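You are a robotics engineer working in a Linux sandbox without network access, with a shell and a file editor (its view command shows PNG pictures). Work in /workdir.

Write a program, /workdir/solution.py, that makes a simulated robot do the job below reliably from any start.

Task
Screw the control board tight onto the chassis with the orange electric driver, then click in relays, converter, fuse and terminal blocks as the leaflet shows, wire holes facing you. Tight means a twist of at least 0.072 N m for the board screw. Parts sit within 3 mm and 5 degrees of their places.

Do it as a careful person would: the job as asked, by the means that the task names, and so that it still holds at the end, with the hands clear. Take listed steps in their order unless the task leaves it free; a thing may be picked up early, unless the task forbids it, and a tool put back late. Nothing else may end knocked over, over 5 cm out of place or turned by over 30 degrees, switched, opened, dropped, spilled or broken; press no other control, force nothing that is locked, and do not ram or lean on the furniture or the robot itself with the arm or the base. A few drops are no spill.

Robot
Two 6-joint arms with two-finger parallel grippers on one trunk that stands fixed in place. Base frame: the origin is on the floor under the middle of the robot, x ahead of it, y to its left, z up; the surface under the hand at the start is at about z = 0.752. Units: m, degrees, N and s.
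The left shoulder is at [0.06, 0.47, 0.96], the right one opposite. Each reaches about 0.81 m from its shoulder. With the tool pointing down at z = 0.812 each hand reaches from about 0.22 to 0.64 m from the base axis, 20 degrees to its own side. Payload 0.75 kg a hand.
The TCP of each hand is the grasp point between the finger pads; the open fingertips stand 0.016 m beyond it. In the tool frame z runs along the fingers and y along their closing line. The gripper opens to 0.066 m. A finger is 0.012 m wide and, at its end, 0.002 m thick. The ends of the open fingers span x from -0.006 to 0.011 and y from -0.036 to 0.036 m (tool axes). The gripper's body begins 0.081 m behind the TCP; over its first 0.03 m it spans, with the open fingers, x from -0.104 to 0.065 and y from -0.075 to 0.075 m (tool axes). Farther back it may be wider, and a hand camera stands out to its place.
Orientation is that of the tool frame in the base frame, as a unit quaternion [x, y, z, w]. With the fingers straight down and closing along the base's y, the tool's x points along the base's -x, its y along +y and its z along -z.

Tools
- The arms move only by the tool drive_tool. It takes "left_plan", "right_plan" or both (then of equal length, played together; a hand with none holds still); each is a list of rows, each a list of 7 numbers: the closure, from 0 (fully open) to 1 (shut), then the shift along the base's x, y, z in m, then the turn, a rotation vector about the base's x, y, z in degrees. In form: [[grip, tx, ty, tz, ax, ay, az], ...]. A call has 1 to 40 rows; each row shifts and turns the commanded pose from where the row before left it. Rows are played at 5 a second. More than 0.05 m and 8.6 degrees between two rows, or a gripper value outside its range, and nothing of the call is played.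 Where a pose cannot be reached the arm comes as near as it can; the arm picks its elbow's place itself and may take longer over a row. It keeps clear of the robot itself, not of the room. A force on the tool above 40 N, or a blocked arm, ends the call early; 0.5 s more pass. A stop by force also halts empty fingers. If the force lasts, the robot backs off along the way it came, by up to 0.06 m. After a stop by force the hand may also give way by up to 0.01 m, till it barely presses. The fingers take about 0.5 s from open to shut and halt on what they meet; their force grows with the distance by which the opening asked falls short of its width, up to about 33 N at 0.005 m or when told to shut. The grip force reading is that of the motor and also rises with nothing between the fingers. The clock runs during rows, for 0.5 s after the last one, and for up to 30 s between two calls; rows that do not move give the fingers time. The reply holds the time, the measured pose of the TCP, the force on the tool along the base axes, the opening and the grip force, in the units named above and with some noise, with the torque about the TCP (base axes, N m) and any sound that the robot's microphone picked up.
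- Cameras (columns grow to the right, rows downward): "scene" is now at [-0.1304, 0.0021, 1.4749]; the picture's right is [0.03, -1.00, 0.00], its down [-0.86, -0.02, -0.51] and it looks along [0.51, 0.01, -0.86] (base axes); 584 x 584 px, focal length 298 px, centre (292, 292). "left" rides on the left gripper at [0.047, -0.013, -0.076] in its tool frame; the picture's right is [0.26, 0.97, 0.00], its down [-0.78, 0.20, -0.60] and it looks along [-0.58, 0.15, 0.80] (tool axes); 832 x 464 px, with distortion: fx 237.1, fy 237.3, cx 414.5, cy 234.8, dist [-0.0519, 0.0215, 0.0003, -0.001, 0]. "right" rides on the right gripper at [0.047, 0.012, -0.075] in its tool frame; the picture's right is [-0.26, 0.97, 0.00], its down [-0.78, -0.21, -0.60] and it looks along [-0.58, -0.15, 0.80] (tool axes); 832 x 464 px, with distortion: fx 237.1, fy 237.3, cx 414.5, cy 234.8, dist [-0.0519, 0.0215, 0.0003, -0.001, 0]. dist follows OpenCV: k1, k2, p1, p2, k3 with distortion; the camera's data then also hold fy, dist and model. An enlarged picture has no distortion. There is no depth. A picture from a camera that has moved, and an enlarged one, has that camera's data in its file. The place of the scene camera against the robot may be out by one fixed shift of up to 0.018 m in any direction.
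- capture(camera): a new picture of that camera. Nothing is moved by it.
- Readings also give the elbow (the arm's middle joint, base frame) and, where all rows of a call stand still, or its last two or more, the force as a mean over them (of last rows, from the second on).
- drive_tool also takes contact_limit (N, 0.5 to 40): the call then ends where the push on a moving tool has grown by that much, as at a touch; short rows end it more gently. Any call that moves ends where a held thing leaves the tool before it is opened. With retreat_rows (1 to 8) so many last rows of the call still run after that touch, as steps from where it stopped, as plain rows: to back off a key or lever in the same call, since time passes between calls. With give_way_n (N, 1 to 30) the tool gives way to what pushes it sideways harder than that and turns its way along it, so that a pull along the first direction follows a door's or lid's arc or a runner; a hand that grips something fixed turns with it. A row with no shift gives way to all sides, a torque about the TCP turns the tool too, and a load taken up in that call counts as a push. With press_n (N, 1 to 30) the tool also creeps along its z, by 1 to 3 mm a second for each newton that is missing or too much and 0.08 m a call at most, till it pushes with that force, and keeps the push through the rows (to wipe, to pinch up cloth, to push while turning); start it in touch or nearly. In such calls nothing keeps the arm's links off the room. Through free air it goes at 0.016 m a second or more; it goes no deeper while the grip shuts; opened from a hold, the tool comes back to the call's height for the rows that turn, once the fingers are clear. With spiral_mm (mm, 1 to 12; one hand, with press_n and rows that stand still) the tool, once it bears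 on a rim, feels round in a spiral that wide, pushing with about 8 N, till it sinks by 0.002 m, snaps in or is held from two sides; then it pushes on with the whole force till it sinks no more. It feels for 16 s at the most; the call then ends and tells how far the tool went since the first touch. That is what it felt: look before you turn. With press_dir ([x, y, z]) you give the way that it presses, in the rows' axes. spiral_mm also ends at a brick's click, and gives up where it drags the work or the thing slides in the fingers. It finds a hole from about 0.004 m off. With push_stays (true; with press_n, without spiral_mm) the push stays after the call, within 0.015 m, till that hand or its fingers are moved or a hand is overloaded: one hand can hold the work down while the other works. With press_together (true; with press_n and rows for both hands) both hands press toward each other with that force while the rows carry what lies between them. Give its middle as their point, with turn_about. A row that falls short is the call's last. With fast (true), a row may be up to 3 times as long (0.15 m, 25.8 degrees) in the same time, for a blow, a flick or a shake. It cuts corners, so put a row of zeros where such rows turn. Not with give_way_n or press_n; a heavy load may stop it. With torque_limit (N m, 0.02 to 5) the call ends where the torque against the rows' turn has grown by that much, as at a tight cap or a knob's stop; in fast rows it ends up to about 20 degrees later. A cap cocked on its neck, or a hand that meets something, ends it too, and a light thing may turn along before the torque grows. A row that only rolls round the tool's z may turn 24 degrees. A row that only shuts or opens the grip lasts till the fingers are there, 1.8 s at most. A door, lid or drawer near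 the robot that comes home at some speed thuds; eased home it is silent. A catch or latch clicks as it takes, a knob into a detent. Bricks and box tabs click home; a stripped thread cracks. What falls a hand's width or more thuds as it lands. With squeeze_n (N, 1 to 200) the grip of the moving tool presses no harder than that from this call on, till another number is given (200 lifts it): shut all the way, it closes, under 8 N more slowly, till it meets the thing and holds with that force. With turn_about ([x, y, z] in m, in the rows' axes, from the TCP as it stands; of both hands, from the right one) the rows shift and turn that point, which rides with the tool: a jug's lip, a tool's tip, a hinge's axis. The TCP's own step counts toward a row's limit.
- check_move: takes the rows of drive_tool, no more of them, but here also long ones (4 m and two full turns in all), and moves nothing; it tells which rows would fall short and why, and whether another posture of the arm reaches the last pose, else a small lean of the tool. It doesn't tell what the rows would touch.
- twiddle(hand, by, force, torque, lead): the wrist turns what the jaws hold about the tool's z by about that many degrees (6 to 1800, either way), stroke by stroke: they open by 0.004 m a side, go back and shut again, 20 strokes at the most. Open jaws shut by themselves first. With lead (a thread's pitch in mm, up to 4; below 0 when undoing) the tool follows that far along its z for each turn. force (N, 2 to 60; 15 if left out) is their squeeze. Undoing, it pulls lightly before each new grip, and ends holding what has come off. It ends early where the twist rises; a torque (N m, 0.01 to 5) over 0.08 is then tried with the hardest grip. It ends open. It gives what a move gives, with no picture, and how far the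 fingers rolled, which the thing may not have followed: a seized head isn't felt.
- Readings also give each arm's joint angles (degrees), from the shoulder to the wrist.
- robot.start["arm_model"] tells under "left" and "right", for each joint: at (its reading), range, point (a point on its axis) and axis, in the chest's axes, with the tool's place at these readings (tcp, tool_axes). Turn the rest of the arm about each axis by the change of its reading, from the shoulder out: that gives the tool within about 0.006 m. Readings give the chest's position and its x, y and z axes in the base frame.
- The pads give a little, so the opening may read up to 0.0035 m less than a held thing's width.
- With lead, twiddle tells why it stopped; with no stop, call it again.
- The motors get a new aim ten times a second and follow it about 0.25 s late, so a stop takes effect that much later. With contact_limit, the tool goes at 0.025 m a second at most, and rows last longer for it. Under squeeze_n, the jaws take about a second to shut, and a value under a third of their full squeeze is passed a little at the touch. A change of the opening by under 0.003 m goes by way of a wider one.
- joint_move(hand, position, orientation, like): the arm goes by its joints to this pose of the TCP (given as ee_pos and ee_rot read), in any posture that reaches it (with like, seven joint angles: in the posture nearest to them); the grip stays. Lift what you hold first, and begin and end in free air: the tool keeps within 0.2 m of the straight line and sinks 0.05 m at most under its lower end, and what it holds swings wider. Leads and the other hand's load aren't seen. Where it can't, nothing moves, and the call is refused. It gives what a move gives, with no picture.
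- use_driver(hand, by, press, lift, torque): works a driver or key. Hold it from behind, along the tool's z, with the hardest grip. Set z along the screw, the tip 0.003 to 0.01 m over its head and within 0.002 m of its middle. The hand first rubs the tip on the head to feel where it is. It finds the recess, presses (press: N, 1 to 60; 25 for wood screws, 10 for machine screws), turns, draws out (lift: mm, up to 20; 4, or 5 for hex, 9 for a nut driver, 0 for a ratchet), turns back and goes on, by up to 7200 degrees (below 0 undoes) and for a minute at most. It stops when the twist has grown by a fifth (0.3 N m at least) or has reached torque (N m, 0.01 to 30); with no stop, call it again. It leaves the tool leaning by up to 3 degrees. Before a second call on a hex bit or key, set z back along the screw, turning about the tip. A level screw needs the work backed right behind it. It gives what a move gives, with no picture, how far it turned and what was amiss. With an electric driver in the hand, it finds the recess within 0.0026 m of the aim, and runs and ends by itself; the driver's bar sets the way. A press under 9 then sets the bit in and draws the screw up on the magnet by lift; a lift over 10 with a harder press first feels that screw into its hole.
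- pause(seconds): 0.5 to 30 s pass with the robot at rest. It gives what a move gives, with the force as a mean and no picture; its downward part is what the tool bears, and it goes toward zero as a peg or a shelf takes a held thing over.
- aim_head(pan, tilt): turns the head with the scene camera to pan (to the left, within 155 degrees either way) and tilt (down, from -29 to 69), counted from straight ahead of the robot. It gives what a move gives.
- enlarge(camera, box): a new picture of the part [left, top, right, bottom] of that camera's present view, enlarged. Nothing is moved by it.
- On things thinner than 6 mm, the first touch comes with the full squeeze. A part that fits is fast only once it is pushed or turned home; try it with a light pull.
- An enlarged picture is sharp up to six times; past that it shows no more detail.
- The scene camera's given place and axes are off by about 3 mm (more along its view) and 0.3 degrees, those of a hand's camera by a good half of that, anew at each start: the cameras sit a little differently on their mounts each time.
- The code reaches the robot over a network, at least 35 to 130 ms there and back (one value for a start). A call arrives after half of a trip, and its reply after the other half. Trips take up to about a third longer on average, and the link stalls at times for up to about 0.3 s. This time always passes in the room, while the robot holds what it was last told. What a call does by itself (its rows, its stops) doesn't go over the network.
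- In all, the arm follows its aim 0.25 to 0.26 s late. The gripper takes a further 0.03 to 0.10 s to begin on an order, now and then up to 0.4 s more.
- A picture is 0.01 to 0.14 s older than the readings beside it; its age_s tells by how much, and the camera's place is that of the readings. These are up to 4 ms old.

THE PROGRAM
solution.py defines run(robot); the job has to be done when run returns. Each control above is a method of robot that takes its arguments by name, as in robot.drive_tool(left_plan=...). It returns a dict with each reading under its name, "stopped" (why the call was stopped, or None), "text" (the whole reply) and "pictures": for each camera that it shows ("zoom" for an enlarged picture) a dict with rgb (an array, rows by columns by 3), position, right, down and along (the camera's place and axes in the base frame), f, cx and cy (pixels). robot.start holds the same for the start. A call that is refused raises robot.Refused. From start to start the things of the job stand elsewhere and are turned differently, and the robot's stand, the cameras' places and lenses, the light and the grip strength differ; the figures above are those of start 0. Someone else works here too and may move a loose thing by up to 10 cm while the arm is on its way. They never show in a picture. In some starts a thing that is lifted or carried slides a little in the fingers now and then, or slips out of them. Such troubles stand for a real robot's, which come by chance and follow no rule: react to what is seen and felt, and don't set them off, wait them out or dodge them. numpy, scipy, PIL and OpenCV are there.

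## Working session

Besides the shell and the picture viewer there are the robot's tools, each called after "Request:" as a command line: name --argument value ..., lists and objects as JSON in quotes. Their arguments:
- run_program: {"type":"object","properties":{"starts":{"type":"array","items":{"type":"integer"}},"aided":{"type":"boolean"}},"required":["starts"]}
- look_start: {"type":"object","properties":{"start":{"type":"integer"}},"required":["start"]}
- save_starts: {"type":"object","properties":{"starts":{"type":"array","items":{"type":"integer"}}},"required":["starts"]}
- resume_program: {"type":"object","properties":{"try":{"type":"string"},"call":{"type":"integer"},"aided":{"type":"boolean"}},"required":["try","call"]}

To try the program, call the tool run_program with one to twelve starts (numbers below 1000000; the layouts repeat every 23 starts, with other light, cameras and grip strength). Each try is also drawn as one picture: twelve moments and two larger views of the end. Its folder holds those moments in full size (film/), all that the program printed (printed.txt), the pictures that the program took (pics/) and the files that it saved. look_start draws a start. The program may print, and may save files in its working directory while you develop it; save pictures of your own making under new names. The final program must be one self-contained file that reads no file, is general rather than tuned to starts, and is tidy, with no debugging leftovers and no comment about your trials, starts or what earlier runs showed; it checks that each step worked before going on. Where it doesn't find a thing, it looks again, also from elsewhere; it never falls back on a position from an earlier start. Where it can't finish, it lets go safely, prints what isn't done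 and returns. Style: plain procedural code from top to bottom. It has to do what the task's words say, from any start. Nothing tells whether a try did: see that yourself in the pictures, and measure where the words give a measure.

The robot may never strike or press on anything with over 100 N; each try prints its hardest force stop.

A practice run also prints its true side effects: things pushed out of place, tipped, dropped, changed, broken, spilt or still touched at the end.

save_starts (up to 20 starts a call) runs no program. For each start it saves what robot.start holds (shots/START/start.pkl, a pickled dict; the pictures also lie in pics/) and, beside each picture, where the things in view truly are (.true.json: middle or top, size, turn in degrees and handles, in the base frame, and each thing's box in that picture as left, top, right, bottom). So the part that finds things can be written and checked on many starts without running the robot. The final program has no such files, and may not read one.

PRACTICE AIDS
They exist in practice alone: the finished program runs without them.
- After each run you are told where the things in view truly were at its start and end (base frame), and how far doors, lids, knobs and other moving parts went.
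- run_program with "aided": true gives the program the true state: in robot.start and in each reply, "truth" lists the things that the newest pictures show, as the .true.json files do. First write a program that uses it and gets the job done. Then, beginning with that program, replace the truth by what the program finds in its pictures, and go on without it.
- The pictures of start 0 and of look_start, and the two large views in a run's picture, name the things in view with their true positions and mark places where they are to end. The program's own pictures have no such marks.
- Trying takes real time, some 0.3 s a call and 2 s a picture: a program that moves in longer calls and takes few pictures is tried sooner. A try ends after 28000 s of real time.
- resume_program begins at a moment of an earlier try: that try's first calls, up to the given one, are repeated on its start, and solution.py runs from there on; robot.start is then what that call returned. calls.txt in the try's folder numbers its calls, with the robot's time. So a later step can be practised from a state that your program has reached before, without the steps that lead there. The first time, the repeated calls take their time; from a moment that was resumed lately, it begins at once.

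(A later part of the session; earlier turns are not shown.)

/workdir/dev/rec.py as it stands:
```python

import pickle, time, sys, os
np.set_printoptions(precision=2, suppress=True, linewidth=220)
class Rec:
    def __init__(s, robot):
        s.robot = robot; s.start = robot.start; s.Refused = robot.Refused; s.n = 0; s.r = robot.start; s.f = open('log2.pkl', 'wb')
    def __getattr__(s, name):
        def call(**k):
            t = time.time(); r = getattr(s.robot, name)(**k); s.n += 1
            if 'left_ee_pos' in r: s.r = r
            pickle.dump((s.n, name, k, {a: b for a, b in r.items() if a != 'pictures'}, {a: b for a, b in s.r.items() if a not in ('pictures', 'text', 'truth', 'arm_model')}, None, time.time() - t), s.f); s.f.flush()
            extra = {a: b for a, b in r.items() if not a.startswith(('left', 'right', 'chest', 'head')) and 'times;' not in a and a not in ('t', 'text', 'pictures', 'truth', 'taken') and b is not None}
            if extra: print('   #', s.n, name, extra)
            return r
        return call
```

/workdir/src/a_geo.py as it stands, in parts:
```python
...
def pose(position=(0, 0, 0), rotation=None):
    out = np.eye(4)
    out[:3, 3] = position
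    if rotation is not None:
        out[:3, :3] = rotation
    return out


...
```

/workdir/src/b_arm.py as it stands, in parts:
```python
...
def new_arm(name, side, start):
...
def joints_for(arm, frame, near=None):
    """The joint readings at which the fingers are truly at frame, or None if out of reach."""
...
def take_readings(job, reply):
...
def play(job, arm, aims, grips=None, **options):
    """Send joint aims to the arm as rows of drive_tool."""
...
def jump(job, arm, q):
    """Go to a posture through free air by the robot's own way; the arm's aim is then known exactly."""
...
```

View /workdir/view/a.jpg

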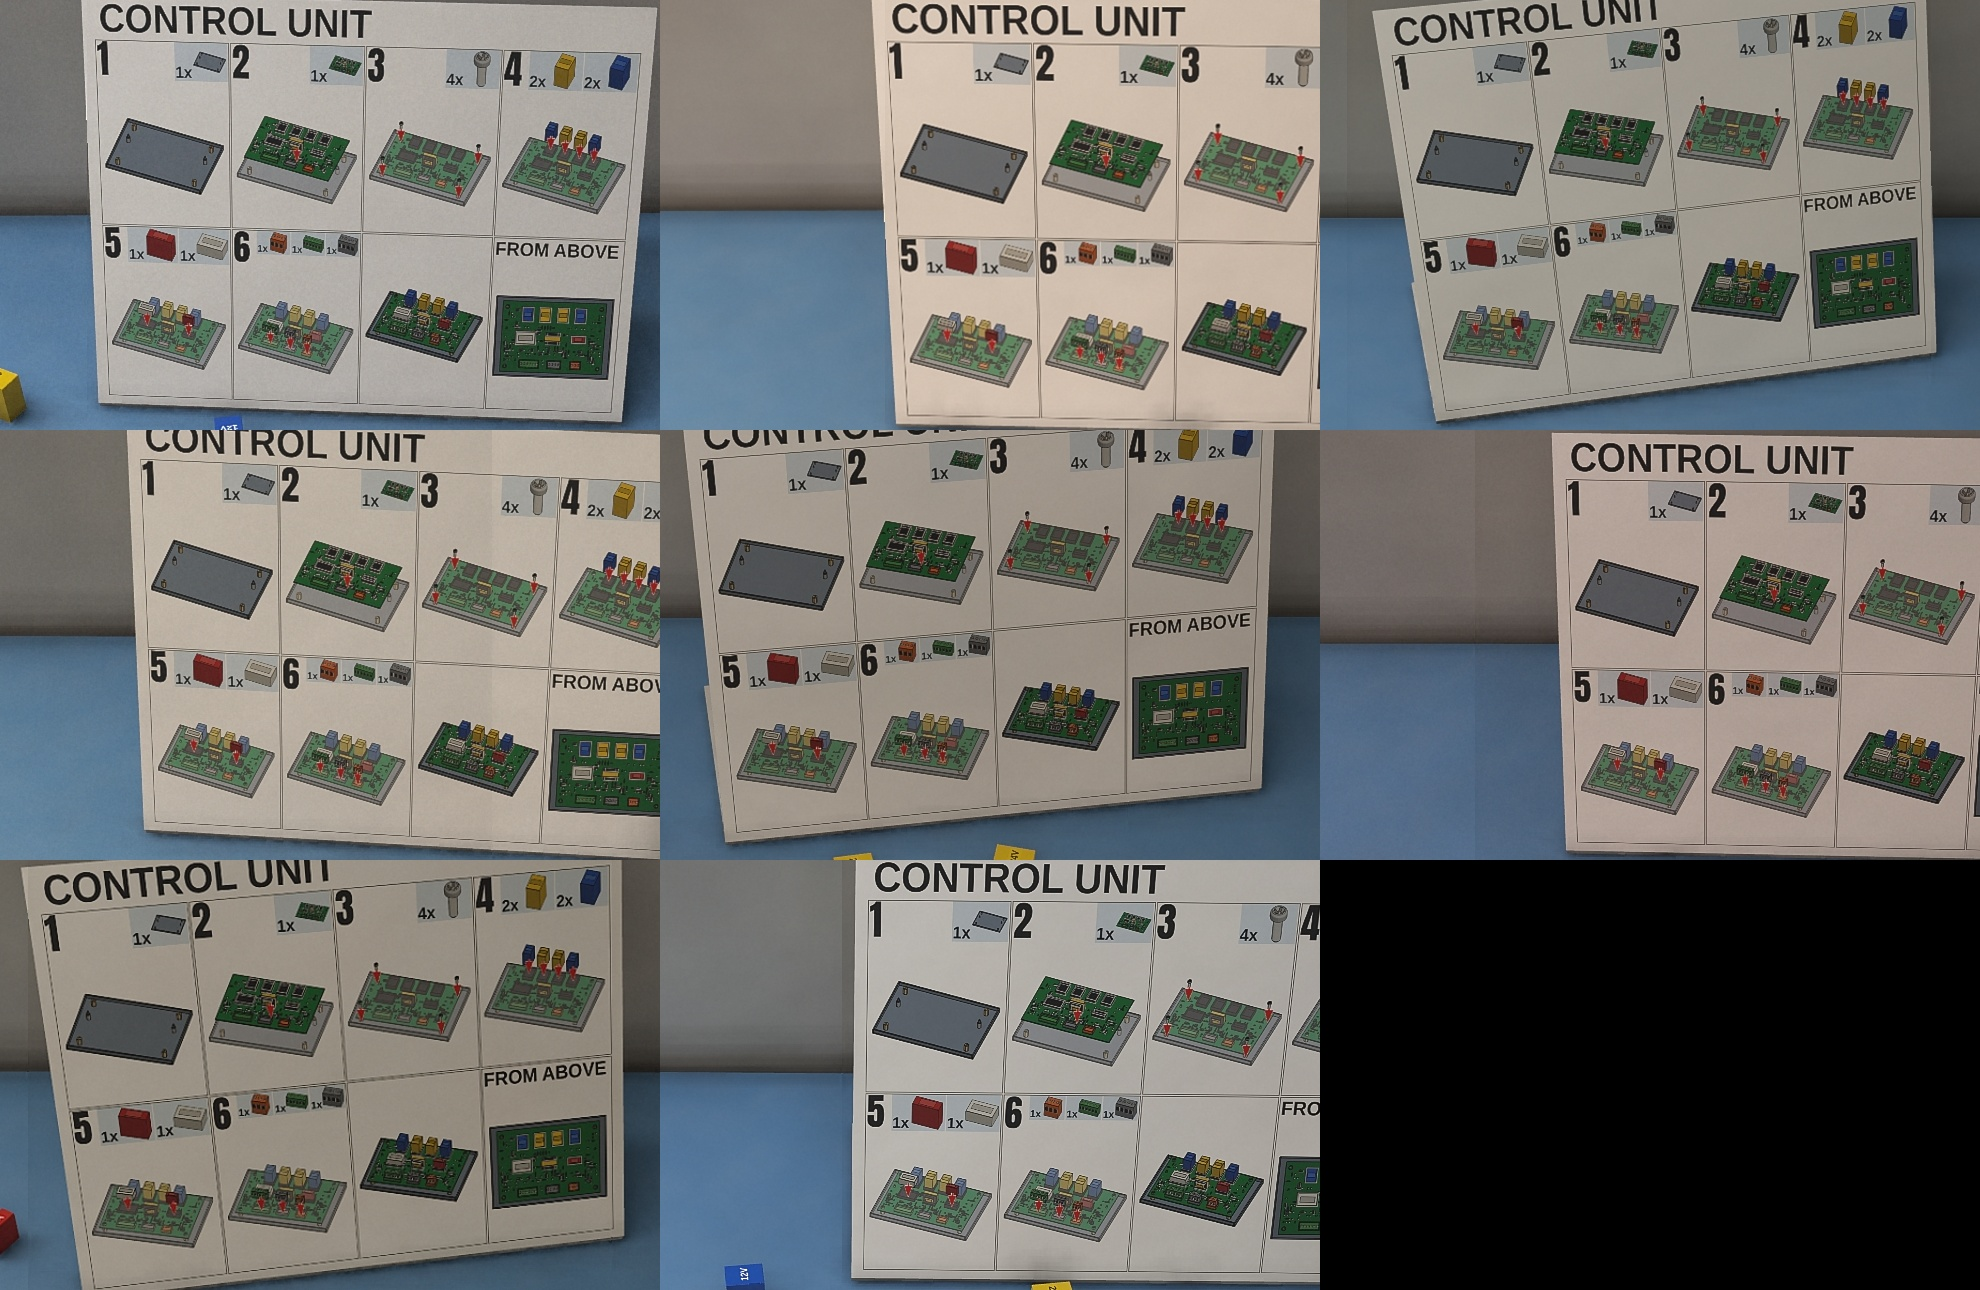

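View /workdir/view/b.jpg

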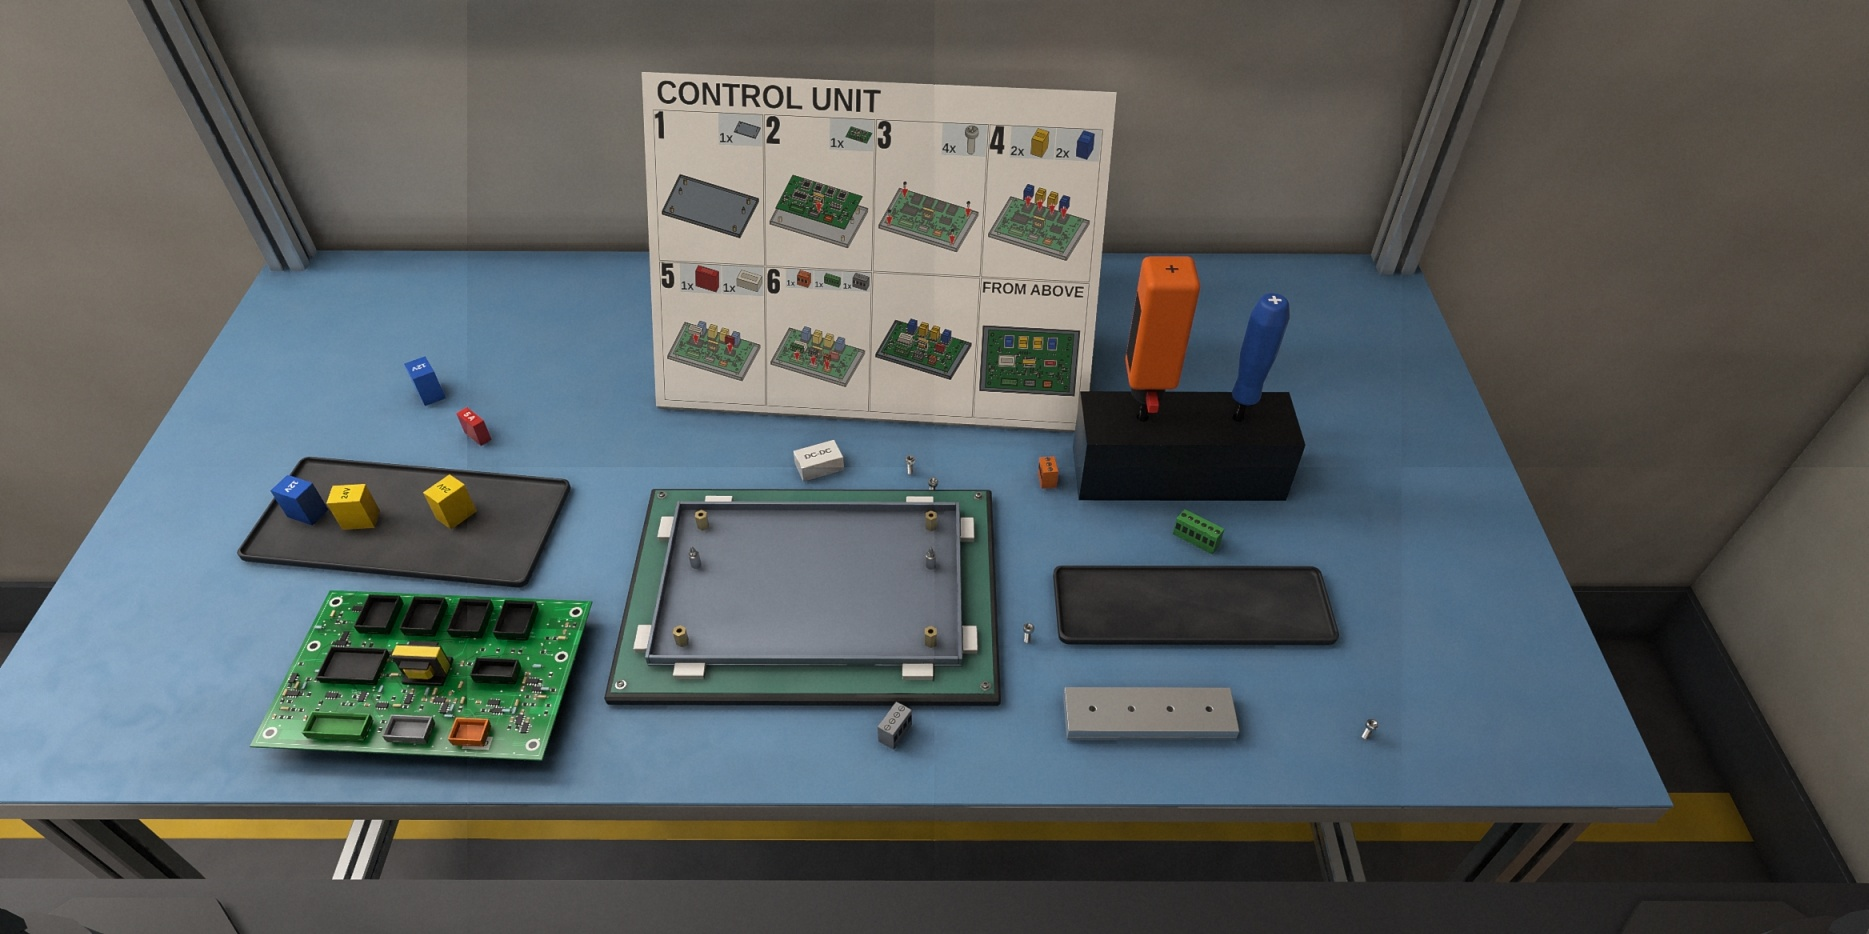

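```bash
cd /workdir && cat dev/e3.py | head -40; cat runs/008_start0/out.txt | head -90
```

```text
def run(robot):
    sys.stdout=open('out.txt','w',buffering=1)
    b=Bot(robot)
    park={h:ik(h,[0.28,0.62*SIDE[h],1.1],ori(0)) for h in SIDE}
    for h in SIDE: jmove(b,h,park[h])
    b.call('aim_head',pan=0,tilt=50)
    r=b.call('capture',camera='scene');p=r['pictures']['scene']
    T={t['name']:np.array(t['centre']) for t in r['truth']+robot.start['truth']}
    C=T['control chassis'];B=T['control board']
    for P in (C,B):
        for d in (-0.07,0.07): zoom_at(b,'scene',p,P+[0,d,0],6)
    zoom_at(b,'scene',p,C+[0.144,-0.3,0.09],6)
    for h in SIDE:
        for g in (0,0.5,1):
            b.go(h,*b.cmd[h],g,still=2)
            b.call('enlarge',camera=h,box=[0,0,832,464])
        b.go(h,*b.cmd[h],0,still=2)
    b.call('enlarge',camera='left',box=[300,100,500,300])
    b.call('enlarge',camera='left',box=[300,100,400,300])
    rng=np.random.default_rng(1)
    for h,P in (('right',C),('left',C),('left',B)):
        n=0
        while n<14:
            t=P+[rng.uniform(-.08,.06),rng.uniform(-.1,.1),0];t[2]=rng.uniform(0.86,0.93)
            R=ori(rng.uniform(-180,180),rng.uniform(-30,30))
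            q=ik(h,t,R)
            if q is None or q[2]<25 or q[4]<20 or q[4]>120 or abs(q[5])>160 or q[1]>68 or abs(q[3])>90: continue
            try: jmove(b,h,q)
            except robot.Refused as e: print(e);continue
            n+=1
            b.call('pause',seconds=0.5)
            b.call('enlarge',camera=h,box=[0,0,832,464])
        jmove(b,h,park[h])
    sys.stdout.flush()
[0.42, 0.14, 0.84] [-42.93  34.55  82.1    0.    63.35 -42.93] 0 rms by iteration
[[1.14 0.66 0.76 0.7  0.88]
 [1.54 0.98 0.94 0.96 1.21]
 [4.92 3.94 1.88 1.77 2.04]]
[0.42, 0.14, 0.84] [-42.27  34.62  81.41   0.    63.97 -42.27] 2 rms by iteration
[[1.74 1.22 0.58 0.51 0.69]
 [2.19 1.1  0.65 0.37 0.41]
 [5.34 5.56 2.2  1.09 1.21]]
[0.5, 0.09, 0.84] [-41.13  55.12  42.54   0.    82.34 -41.13] 0 rms by iteration
[[0.87 1.12 0.94 1.35 1.48]
 [1.   0.87 0.71 1.36 1.31]
 [6.06 3.43 2.55 3.33 3.73]]
[0.5, 0.09, 0.84] [-41.37  54.02  44.64   0.    81.33 -41.37] 2 rms by iteration
[[1.   0.94 0.71 0.43 0.37]
 [1.3  1.   0.73 0.41 0.36]
 [6.34 3.96 3.87 3.15 3.19]]
0 [-2.02 -0.38  3.44] [ 3.1  0.5 -0.6] [ 0.32  0.36  1.83 -1.01 -0.67  0.48] [ 0.09 -0.23 -0.78  0.06 -0.61  0.04]
1 [-1.67 -0.38  3.51] [ 0.4 -0.6 -0.1] [ 0.31  0.16  1.8  -1.02 -0.54  0.48] [-0.36  0.04 -0.03 -0.12 -0.02  0.01]
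2 [-1.49 -0.38  3.69] [ 0.3 -0.9 -0.2] [ 0.31 -0.02  1.73 -1.02 -0.29  0.48] [-0.55  0.13  0.05 -0.16  0.02  0.03]
3 [-0.72 -0.03  3.86] [ 0.6 -0.3  0.2] [ 0.34 -0.21  1.67 -1.01 -0.24  0.49] [-0.21 -0.1  -0.12 -0.03  0.    0.01]
4 [ 0.26 -0.2   3.61] [-2.5 -0.3 -0.1] [ 0.32 -0.39  1.68 -1.03 -0.36  0.49] [-0.07  0.57  0.86  0.02  0.55  0.03]
5 [ 0.94 -0.    3.6 ] [-1.3 -0.1  0.6] [ 0.32 -0.59  1.66 -0.99 -0.34  0.48] [ 0.02 -0.    0.32 -0.    0.35 -0.01]
6 [1.05 0.   3.03] [-2.4 -0.6  1.3] [ 0.32 -0.73  1.66 -1.   -0.22  0.48] [-0.21 -0.21  0.46 -0.07  0.55 -0.01]
7 [1.25 0.3  1.41] [-2.3 -0.5  1.1] [ 0.35 -0.77  1.66 -1.01 -0.23  0.56] [-0.17 -0.07  0.52 -0.04  0.57  0.01]
8 [ 1.33  0.22 -1.36] [-3.2 -0.2  1.7] [ 0.34 -0.65  1.59 -1.01 -0.24  0.55] [ 0.03 -0.23  0.64  0.06  0.75  0.02]
9 [ 1.4   0.3  -3.67] [-2.6 -0.5  1.4] [ 0.35 -0.62  1.59 -1.02 -0.27  0.56] [-0.14 -0.19  0.52 -0.02  0.61 -0.01]
10 [ 1.37  0.11 -5.02] [-3.8 -0.6  1.5] [ 0.35 -0.7   1.62 -1.07 -0.22  0.57] [-0.19 -0.03  0.85 -0.02  0.83  0.04]
11 [ 1.42  0.49 -6.91] [-2.6  0.   2.1] [ 0.39 -0.72  1.63 -1.07 -0.23  0.65] [ 0.12 -0.57  0.33  0.07  0.62  0.01]
12 [ 1.38  0.31 -9.24] [-2.9  0.   0.3] [ 0.37 -0.69  1.66 -1.08 -0.26  0.64] [ 0.16  0.49  0.91  0.09  0.66 -0.01]
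13 [  1.62   0.37 -10.97] [-2.2 -0.4  1.7] [ 0.39 -0.7   1.61 -1.13 -0.24  0.66] [-0.1  -0.43  0.31 -0.02  0.52 -0.01]
14 [  1.59   0.55 -13.47] [-3.1 -0.5  0.7] [ 0.4  -0.65  1.61 -1.12 -0.28  0.67] [-0.16  0.33  0.89  0.01  0.71  0.04]
15 [  2.03   0.37 -13.97] [-4.4 -0.7  3.5] [ 0.39 -0.8   1.61 -1.14 -0.22  0.66] [-0.16 -0.98  0.52 -0.02  0.96 -0.01]
16 [  2.08   0.36 -14.05] [-7.5 -0.8  6.8] [ 0.38 -1.    1.64 -1.14 -0.05  0.66] [-0.06 -2.19  0.6  -0.06  1.59 -0.01]
17 [  2.22   0.46 -14.12] [-10.   -0.3   8.1] [ 0.39 -1.19  1.61 -1.13  0.15  0.66] [ 0.35 -2.4   1.04  0.13  2.1  -0.01]
18 [  2.27   0.46 -14.27] [-7.4 -1.  12.8] [ 0.39 -1.41  1.69 -1.13  0.27  0.66] [-0.18 -5.32 -0.83 -0.03  1.82 -0.02]
19 [  2.32   0.54 -14.34] [-9.9 -1.2 13.6] [ 0.4  -1.63  1.73 -1.13  0.44  0.67] [-0.22 -5.27 -0.28 -0.04  2.3   0.04]
20 [  2.36   0.54 -14.41] [-12.   -1.4  16.9] [ 0.4  -1.85  1.77 -1.13  0.61  0.67] [-0.2  -6.64 -0.47 -0.06  2.77  0.01]
18 [  2.3    0.54 -14.42] [-12.1  -1.6  15.9] [ 0.4  -1.39  1.68 -1.13  0.26  0.67] [-0.27 -6.26 -0.36 -0.06  2.59 -0.02]
16 [  2.21   0.46 -14.21] [-11.1  -2.    8.8] [ 0.39 -0.96  1.57 -1.13 -0.03  0.66] [-0.58 -2.55  1.22 -0.15  2.33  0.02]
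14 [  2.22   0.46 -14.12] [-3.6 -0.5  5.7] [ 0.39 -0.52  1.5  -1.13 -0.4   0.66] [-0.09 -2.41 -0.38  0.01  0.77 -0.01]
12 [  2.11   0.46 -13.99] [ 1.2 -0.8  1.1] [ 0.39 -0.09  1.42 -1.13 -0.71  0.66] [-0.49 -0.92 -0.73 -0.19 -0.3  -0.02]
10 [  0.37   0.25 -14.02] [-2.3 -0.5 -0.3] [ 0.4   0.36  1.33 -1.15 -0.54  0.67] [-0.15  0.55  0.73 -0.07  0.37 -0.01]
8 [ -0.36   0.25 -13.55] [ 1.2 -0.2 -0.9] [ 0.4   0.75  1.27 -1.14 -0.64  0.67] [-0.2   0.13 -0.26 -0.04 -0.37  0.03]
6 [ -1.73   0.07 -13.3 ] [ 2.5  0.2 -1.7] [ 0.39  1.13  1.27 -1.13 -0.63  0.66] [-0.02  0.36 -0.41  0.01 -0.58  0.01]
4 [-1.74  0.23 -9.19] [ 5.   0.3 -2. ] [ 0.41  1.08  1.33 -1.13 -0.68  0.66] [-0.06  0.03 -1.12 -0.06 -1.1  -0.02]
2 [-2.18  0.07 -6.72] [ 2.8 -0.2 -1.9] [ 0.4   1.22  1.37 -1.13 -0.75  0.66] [-0.22  0.42 -0.44 -0.09 -0.65 -0.03]
0 [-2.21  0.23 -2.4 ] [ 3.8  0.6 -2.5] [ 0.42  1.18  1.39 -1.12 -0.71  0.66] [ 0.13  0.55 -0.61  0.04 -0.88  0.01]
[[-175.0, 175.0], [-104.0, 70.0], [0.0, 0.0], [2.0, 178.0], [-175.0, 175.0], [-105.0, 126.0], [-175.0, 175.0]]
```

```bash
cd /workdir && cat > dev/e6.py <<'E'

def run(robot):
    sys.stdout=open('out.txt','w',buffering=1)
    robot=Rec(robot)
    job={'robot':robot,'arms':[new_arm('left',1,robot.start),new_arm('right',-1,robot.start)]}
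    take_readings(job,robot.start)
    DOWN=np.diag([-1.,1,-1]);out=[]
    for a,P in zip(job['arms'],([0.47,0.12,0.86],[0.42,-0.25,0.88])):
        q=joints_for(a,pose(P,DOWN));jump(job,a,q);a0=a['aim'].copy()
        play(job,a,[a0-[.4,2,.8,.5,.5,.5]]);base=a0+[0,0.6,0,0,0,0]
        L=[]
        for k in list(range(0,26))+[25]*3:
            play(job,a,[base+0.04*k]);L.append(np.r_[a['aim'],a['q']])
        for k in list(range(20,-8,-1))+[-7]*3:
            play(job,a,[base+0.04*k-[0,1.2,0,0,0,0]]);L.append(np.r_[a['aim'],a['q']])
        out.append(np.array(L))
    pickle.dump(out,open('st.pkl','wb'))
E
cat src/a_geo.py src/b_arm.py dev/rec.py dev/e6.py > solution.py
cat > dev/plot.py <<'E'
import numpy as np,cv2
def plot(series,title='',size=(320,240)):
    im=np.full((size[1],size[0],3),255,np.uint8);P=np.vstack(series);lo,hi=P.min(0),P.max(0);hi=np.maximum(hi,lo+1e-9)
    for s,c in zip(series,[(200,0,0),(0,0,200),(0,140,0),(0,0,0),(200,0,200),(0,160,200)]*5):
        uv=((np.array(s)-lo)/(hi-lo)*[size[0]-20,-(size[1]-40)]+[10,size[1]-20]).round().astype(np.int32)
        cv2.polylines(im,[uv],False,c,1,cv2.LINE_AA)
        for p in uv: cv2.circle(im,tuple(p.tolist()),2,c,-1)
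    cv2.putText(im,title+' y %.2f..%.2f'%(lo[1],hi[1]),(3,12),0,0.4,(0,0,0));cv2.putText(im,'x %.2f..%.2f'%(lo[0],hi[0]),(3,size[1]-4),0,0.4,(0,0,0))
    return im
E
```

```text
(no output)
```

Request:
run_program --starts '[0,3]' --aided true

```text
start 0: the program ran to its end; ended at 100 s after 124 calls; force stops 0; side effects: none; picture: runs/011_start0/film.png
truly, at the start (base frame, m): control board middle [0.374, 0.239, 0.775], turned -86.0 degrees; board screw middle [0.487, -0.31, 0.75], turned 18.0 degrees; board screw middle [0.313, -0.168, 0.75], turned 0.0 degrees; board screw middle [0.329, -0.235, 0.75], turned 98.0 degrees; board screw middle [0.499, -0.431, 0.75], turned 150.0 degrees; blue relay middle [0.425, 0.432, 0.757], turned 49.0 degrees; yellow relay middle [0.588, 0.327, 0.761], turned -63.0 degrees; yellow relay middle [0.499, 0.501, 0.757], turned -95.0 degrees; blue relay middle [0.273, -0.005, 0.757], turned 63.0 degrees; white converter middle [0.594, 0.108, 0.749], turned 131.0 degrees; red fuse carrier middle [0.702, 0.248, 0.753], turned -32.0 degrees; grey terminal block middle [0.561, -0.081, 0.751], turned -171.0 degrees; green terminal block middle [0.376, -0.221, 0.751], turned 4.0 degrees; orange terminal block middle [0.589, -0.192, 0.751], turned -65.0 degrees; control chassis middle [0.43, -0.05, 0.765], turned -90.0 degrees; electric cross screwdriver middle [0.574, -0.338, 0.899], turned -90.0 degrees
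truly, at the end (base frame, m): control board middle [0.374, 0.239, 0.775], turned -86.0 degrees; board screw middle [0.487, -0.31, 0.75], turned 18.0 degrees; board screw middle [0.313, -0.168, 0.75], turned 0.0 degrees; board screw middle [0.329, -0.235, 0.75], turned 98.0 degrees; board screw middle [0.499, -0.431, 0.75], turned 150.0 degrees; blue relay middle [0.425, 0.432, 0.757], turned 49.0 degrees; yellow relay middle [0.588, 0.327, 0.761], turned -63.0 degrees; yellow relay middle [0.499, 0.501, 0.757], turned -95.0 degrees; blue relay middle [0.273, -0.005, 0.757], turned 63.0 degrees; white converter middle [0.594, 0.108, 0.749], turned 131.0 degrees; red fuse carrier middle [0.702, 0.248, 0.753], turned -32.0 degrees; grey terminal block middle [0.561, -0.081, 0.751], turned -171.0 degrees; green terminal block middle [0.376, -0.221, 0.751], turned 4.0 degrees; orange terminal block middle [0.589, -0.192, 0.751], turned -65.0 degrees; way bar (green end pushed in: it drives in; red: o middle [0.569, -0.338, 0.848], slid to 0.005 (shut -0.005, open 0.005); electric cross screwdriver middle [0.574, -0.338, 0.899], turned -90.0 degrees
truly, parts that move: way bar (green end pushed in: it drives in; red: o slides from -5 (shut) to 5 (open) mm: 5 at the start, 5 to 5 on the way, 5 at the end

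start 3: the program ran to its end; ended at 105 s after 124 calls; force stops 0; side effects: none; picture: runs/011_start3/film.png
truly, at the start (base frame, m): control board middle [0.393, 0.322, 0.775], turned -92.0 degrees; board screw middle [0.29, 0.099, 0.75], turned -83.0 degrees; board screw middle [0.395, -0.486, 0.75], turned -31.0 degrees; board screw middle [0.304, -0.357, 0.75], turned -3.0 degrees; board screw middle [0.391, -0.434, 0.75], turned -54.0 degrees; blue relay middle [0.604, 0.318, 0.761], turned 101.0 degrees; yellow relay middle [0.626, 0.09, 0.757], turned -141.0 degrees; yellow relay middle [0.457, 0.462, 0.757], turned 89.0 degrees; blue relay middle [0.549, 0.365, 0.761], turned 28.0 degrees; white converter middle [0.698, 0.191, 0.749], turned 34.0 degrees; red fuse carrier middle [0.592, 0.515, 0.753], turned -117.0 degrees; grey terminal block middle [0.328, -0.05, 0.751], turned 106.0 degrees; green terminal block middle [0.548, -0.383, 0.751], turned -69.0 degrees; orange terminal block middle [0.508, -0.179, 0.751], turned -85.0 degrees; electric cross screwdriver middle [0.624, -0.288, 0.899], turned -90.0 degrees; way bar (green end pushed in: it drives in; red: o middle [0.619, -0.288, 0.848], slid to 0.005 (shut -0.005, open 0.005)
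truly, at the end (base frame, m): control board middle [0.393, 0.322, 0.775], turned -92.0 degrees; board screw middle [0.29, 0.099, 0.75], turned -83.0 degrees; board screw middle [0.395, -0.486, 0.75], turned -31.0 degrees; board screw middle [0.304, -0.357, 0.75], turned -3.0 degrees; board screw middle [0.391, -0.434, 0.75], turned -54.0 degrees; blue relay middle [0.604, 0.318, 0.761], turned 101.0 degrees; yellow relay middle [0.626, 0.09, 0.757], turned -141.0 degrees; yellow relay middle [0.457, 0.462, 0.757], turned 89.0 degrees; blue relay middle [0.549, 0.365, 0.761], turned 28.0 degrees; white converter middle [0.698, 0.191, 0.749], turned 34.0 degrees; grey terminal block middle [0.328, -0.05, 0.751], turned 106.0 degrees; green terminal block middle [0.548, -0.383, 0.751], turned -69.0 degrees; orange terminal block middle [0.508, -0.179, 0.751], turned -85.0 degrees; control chassis middle [0.48, 0.0, 0.765], turned -90.0 degrees; terminal tray middle [0.465, -0.32, 0.744], turned -90.0 degrees; way bar (green end pushed in: it drives in; red: o middle [0.619, -0.288, 0.848], slid to 0.005 (shut -0.005, open 0.005)
truly, parts that move: way bar (green end pushed in: it drives in; red: o slides from -5 (shut) to 5 (open) mm: 5 at the start, 5 to 5 on the way, 5 at the end
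```

```bash
cd /workdir && python3 - <<'E'
import sys;sys.path.insert(0,'dev')
from plot import *
import pickle
rows=[]
for s in (0,3):
    for L in pickle.load(open(f'runs/011_start{s}/st.pkl','rb')):
        rows.append(np.hstack([plot([np.c_[np.arange(len(L)),L[:,j]-L[0,j]],np.c_[np.arange(len(L)),L[:,6+j]-L[0,j]]],'j%d'%j) for j in range(6)]))
cv2.imwrite('view/a.png',np.vstack(rows))
E
```

```text
(no output)
```

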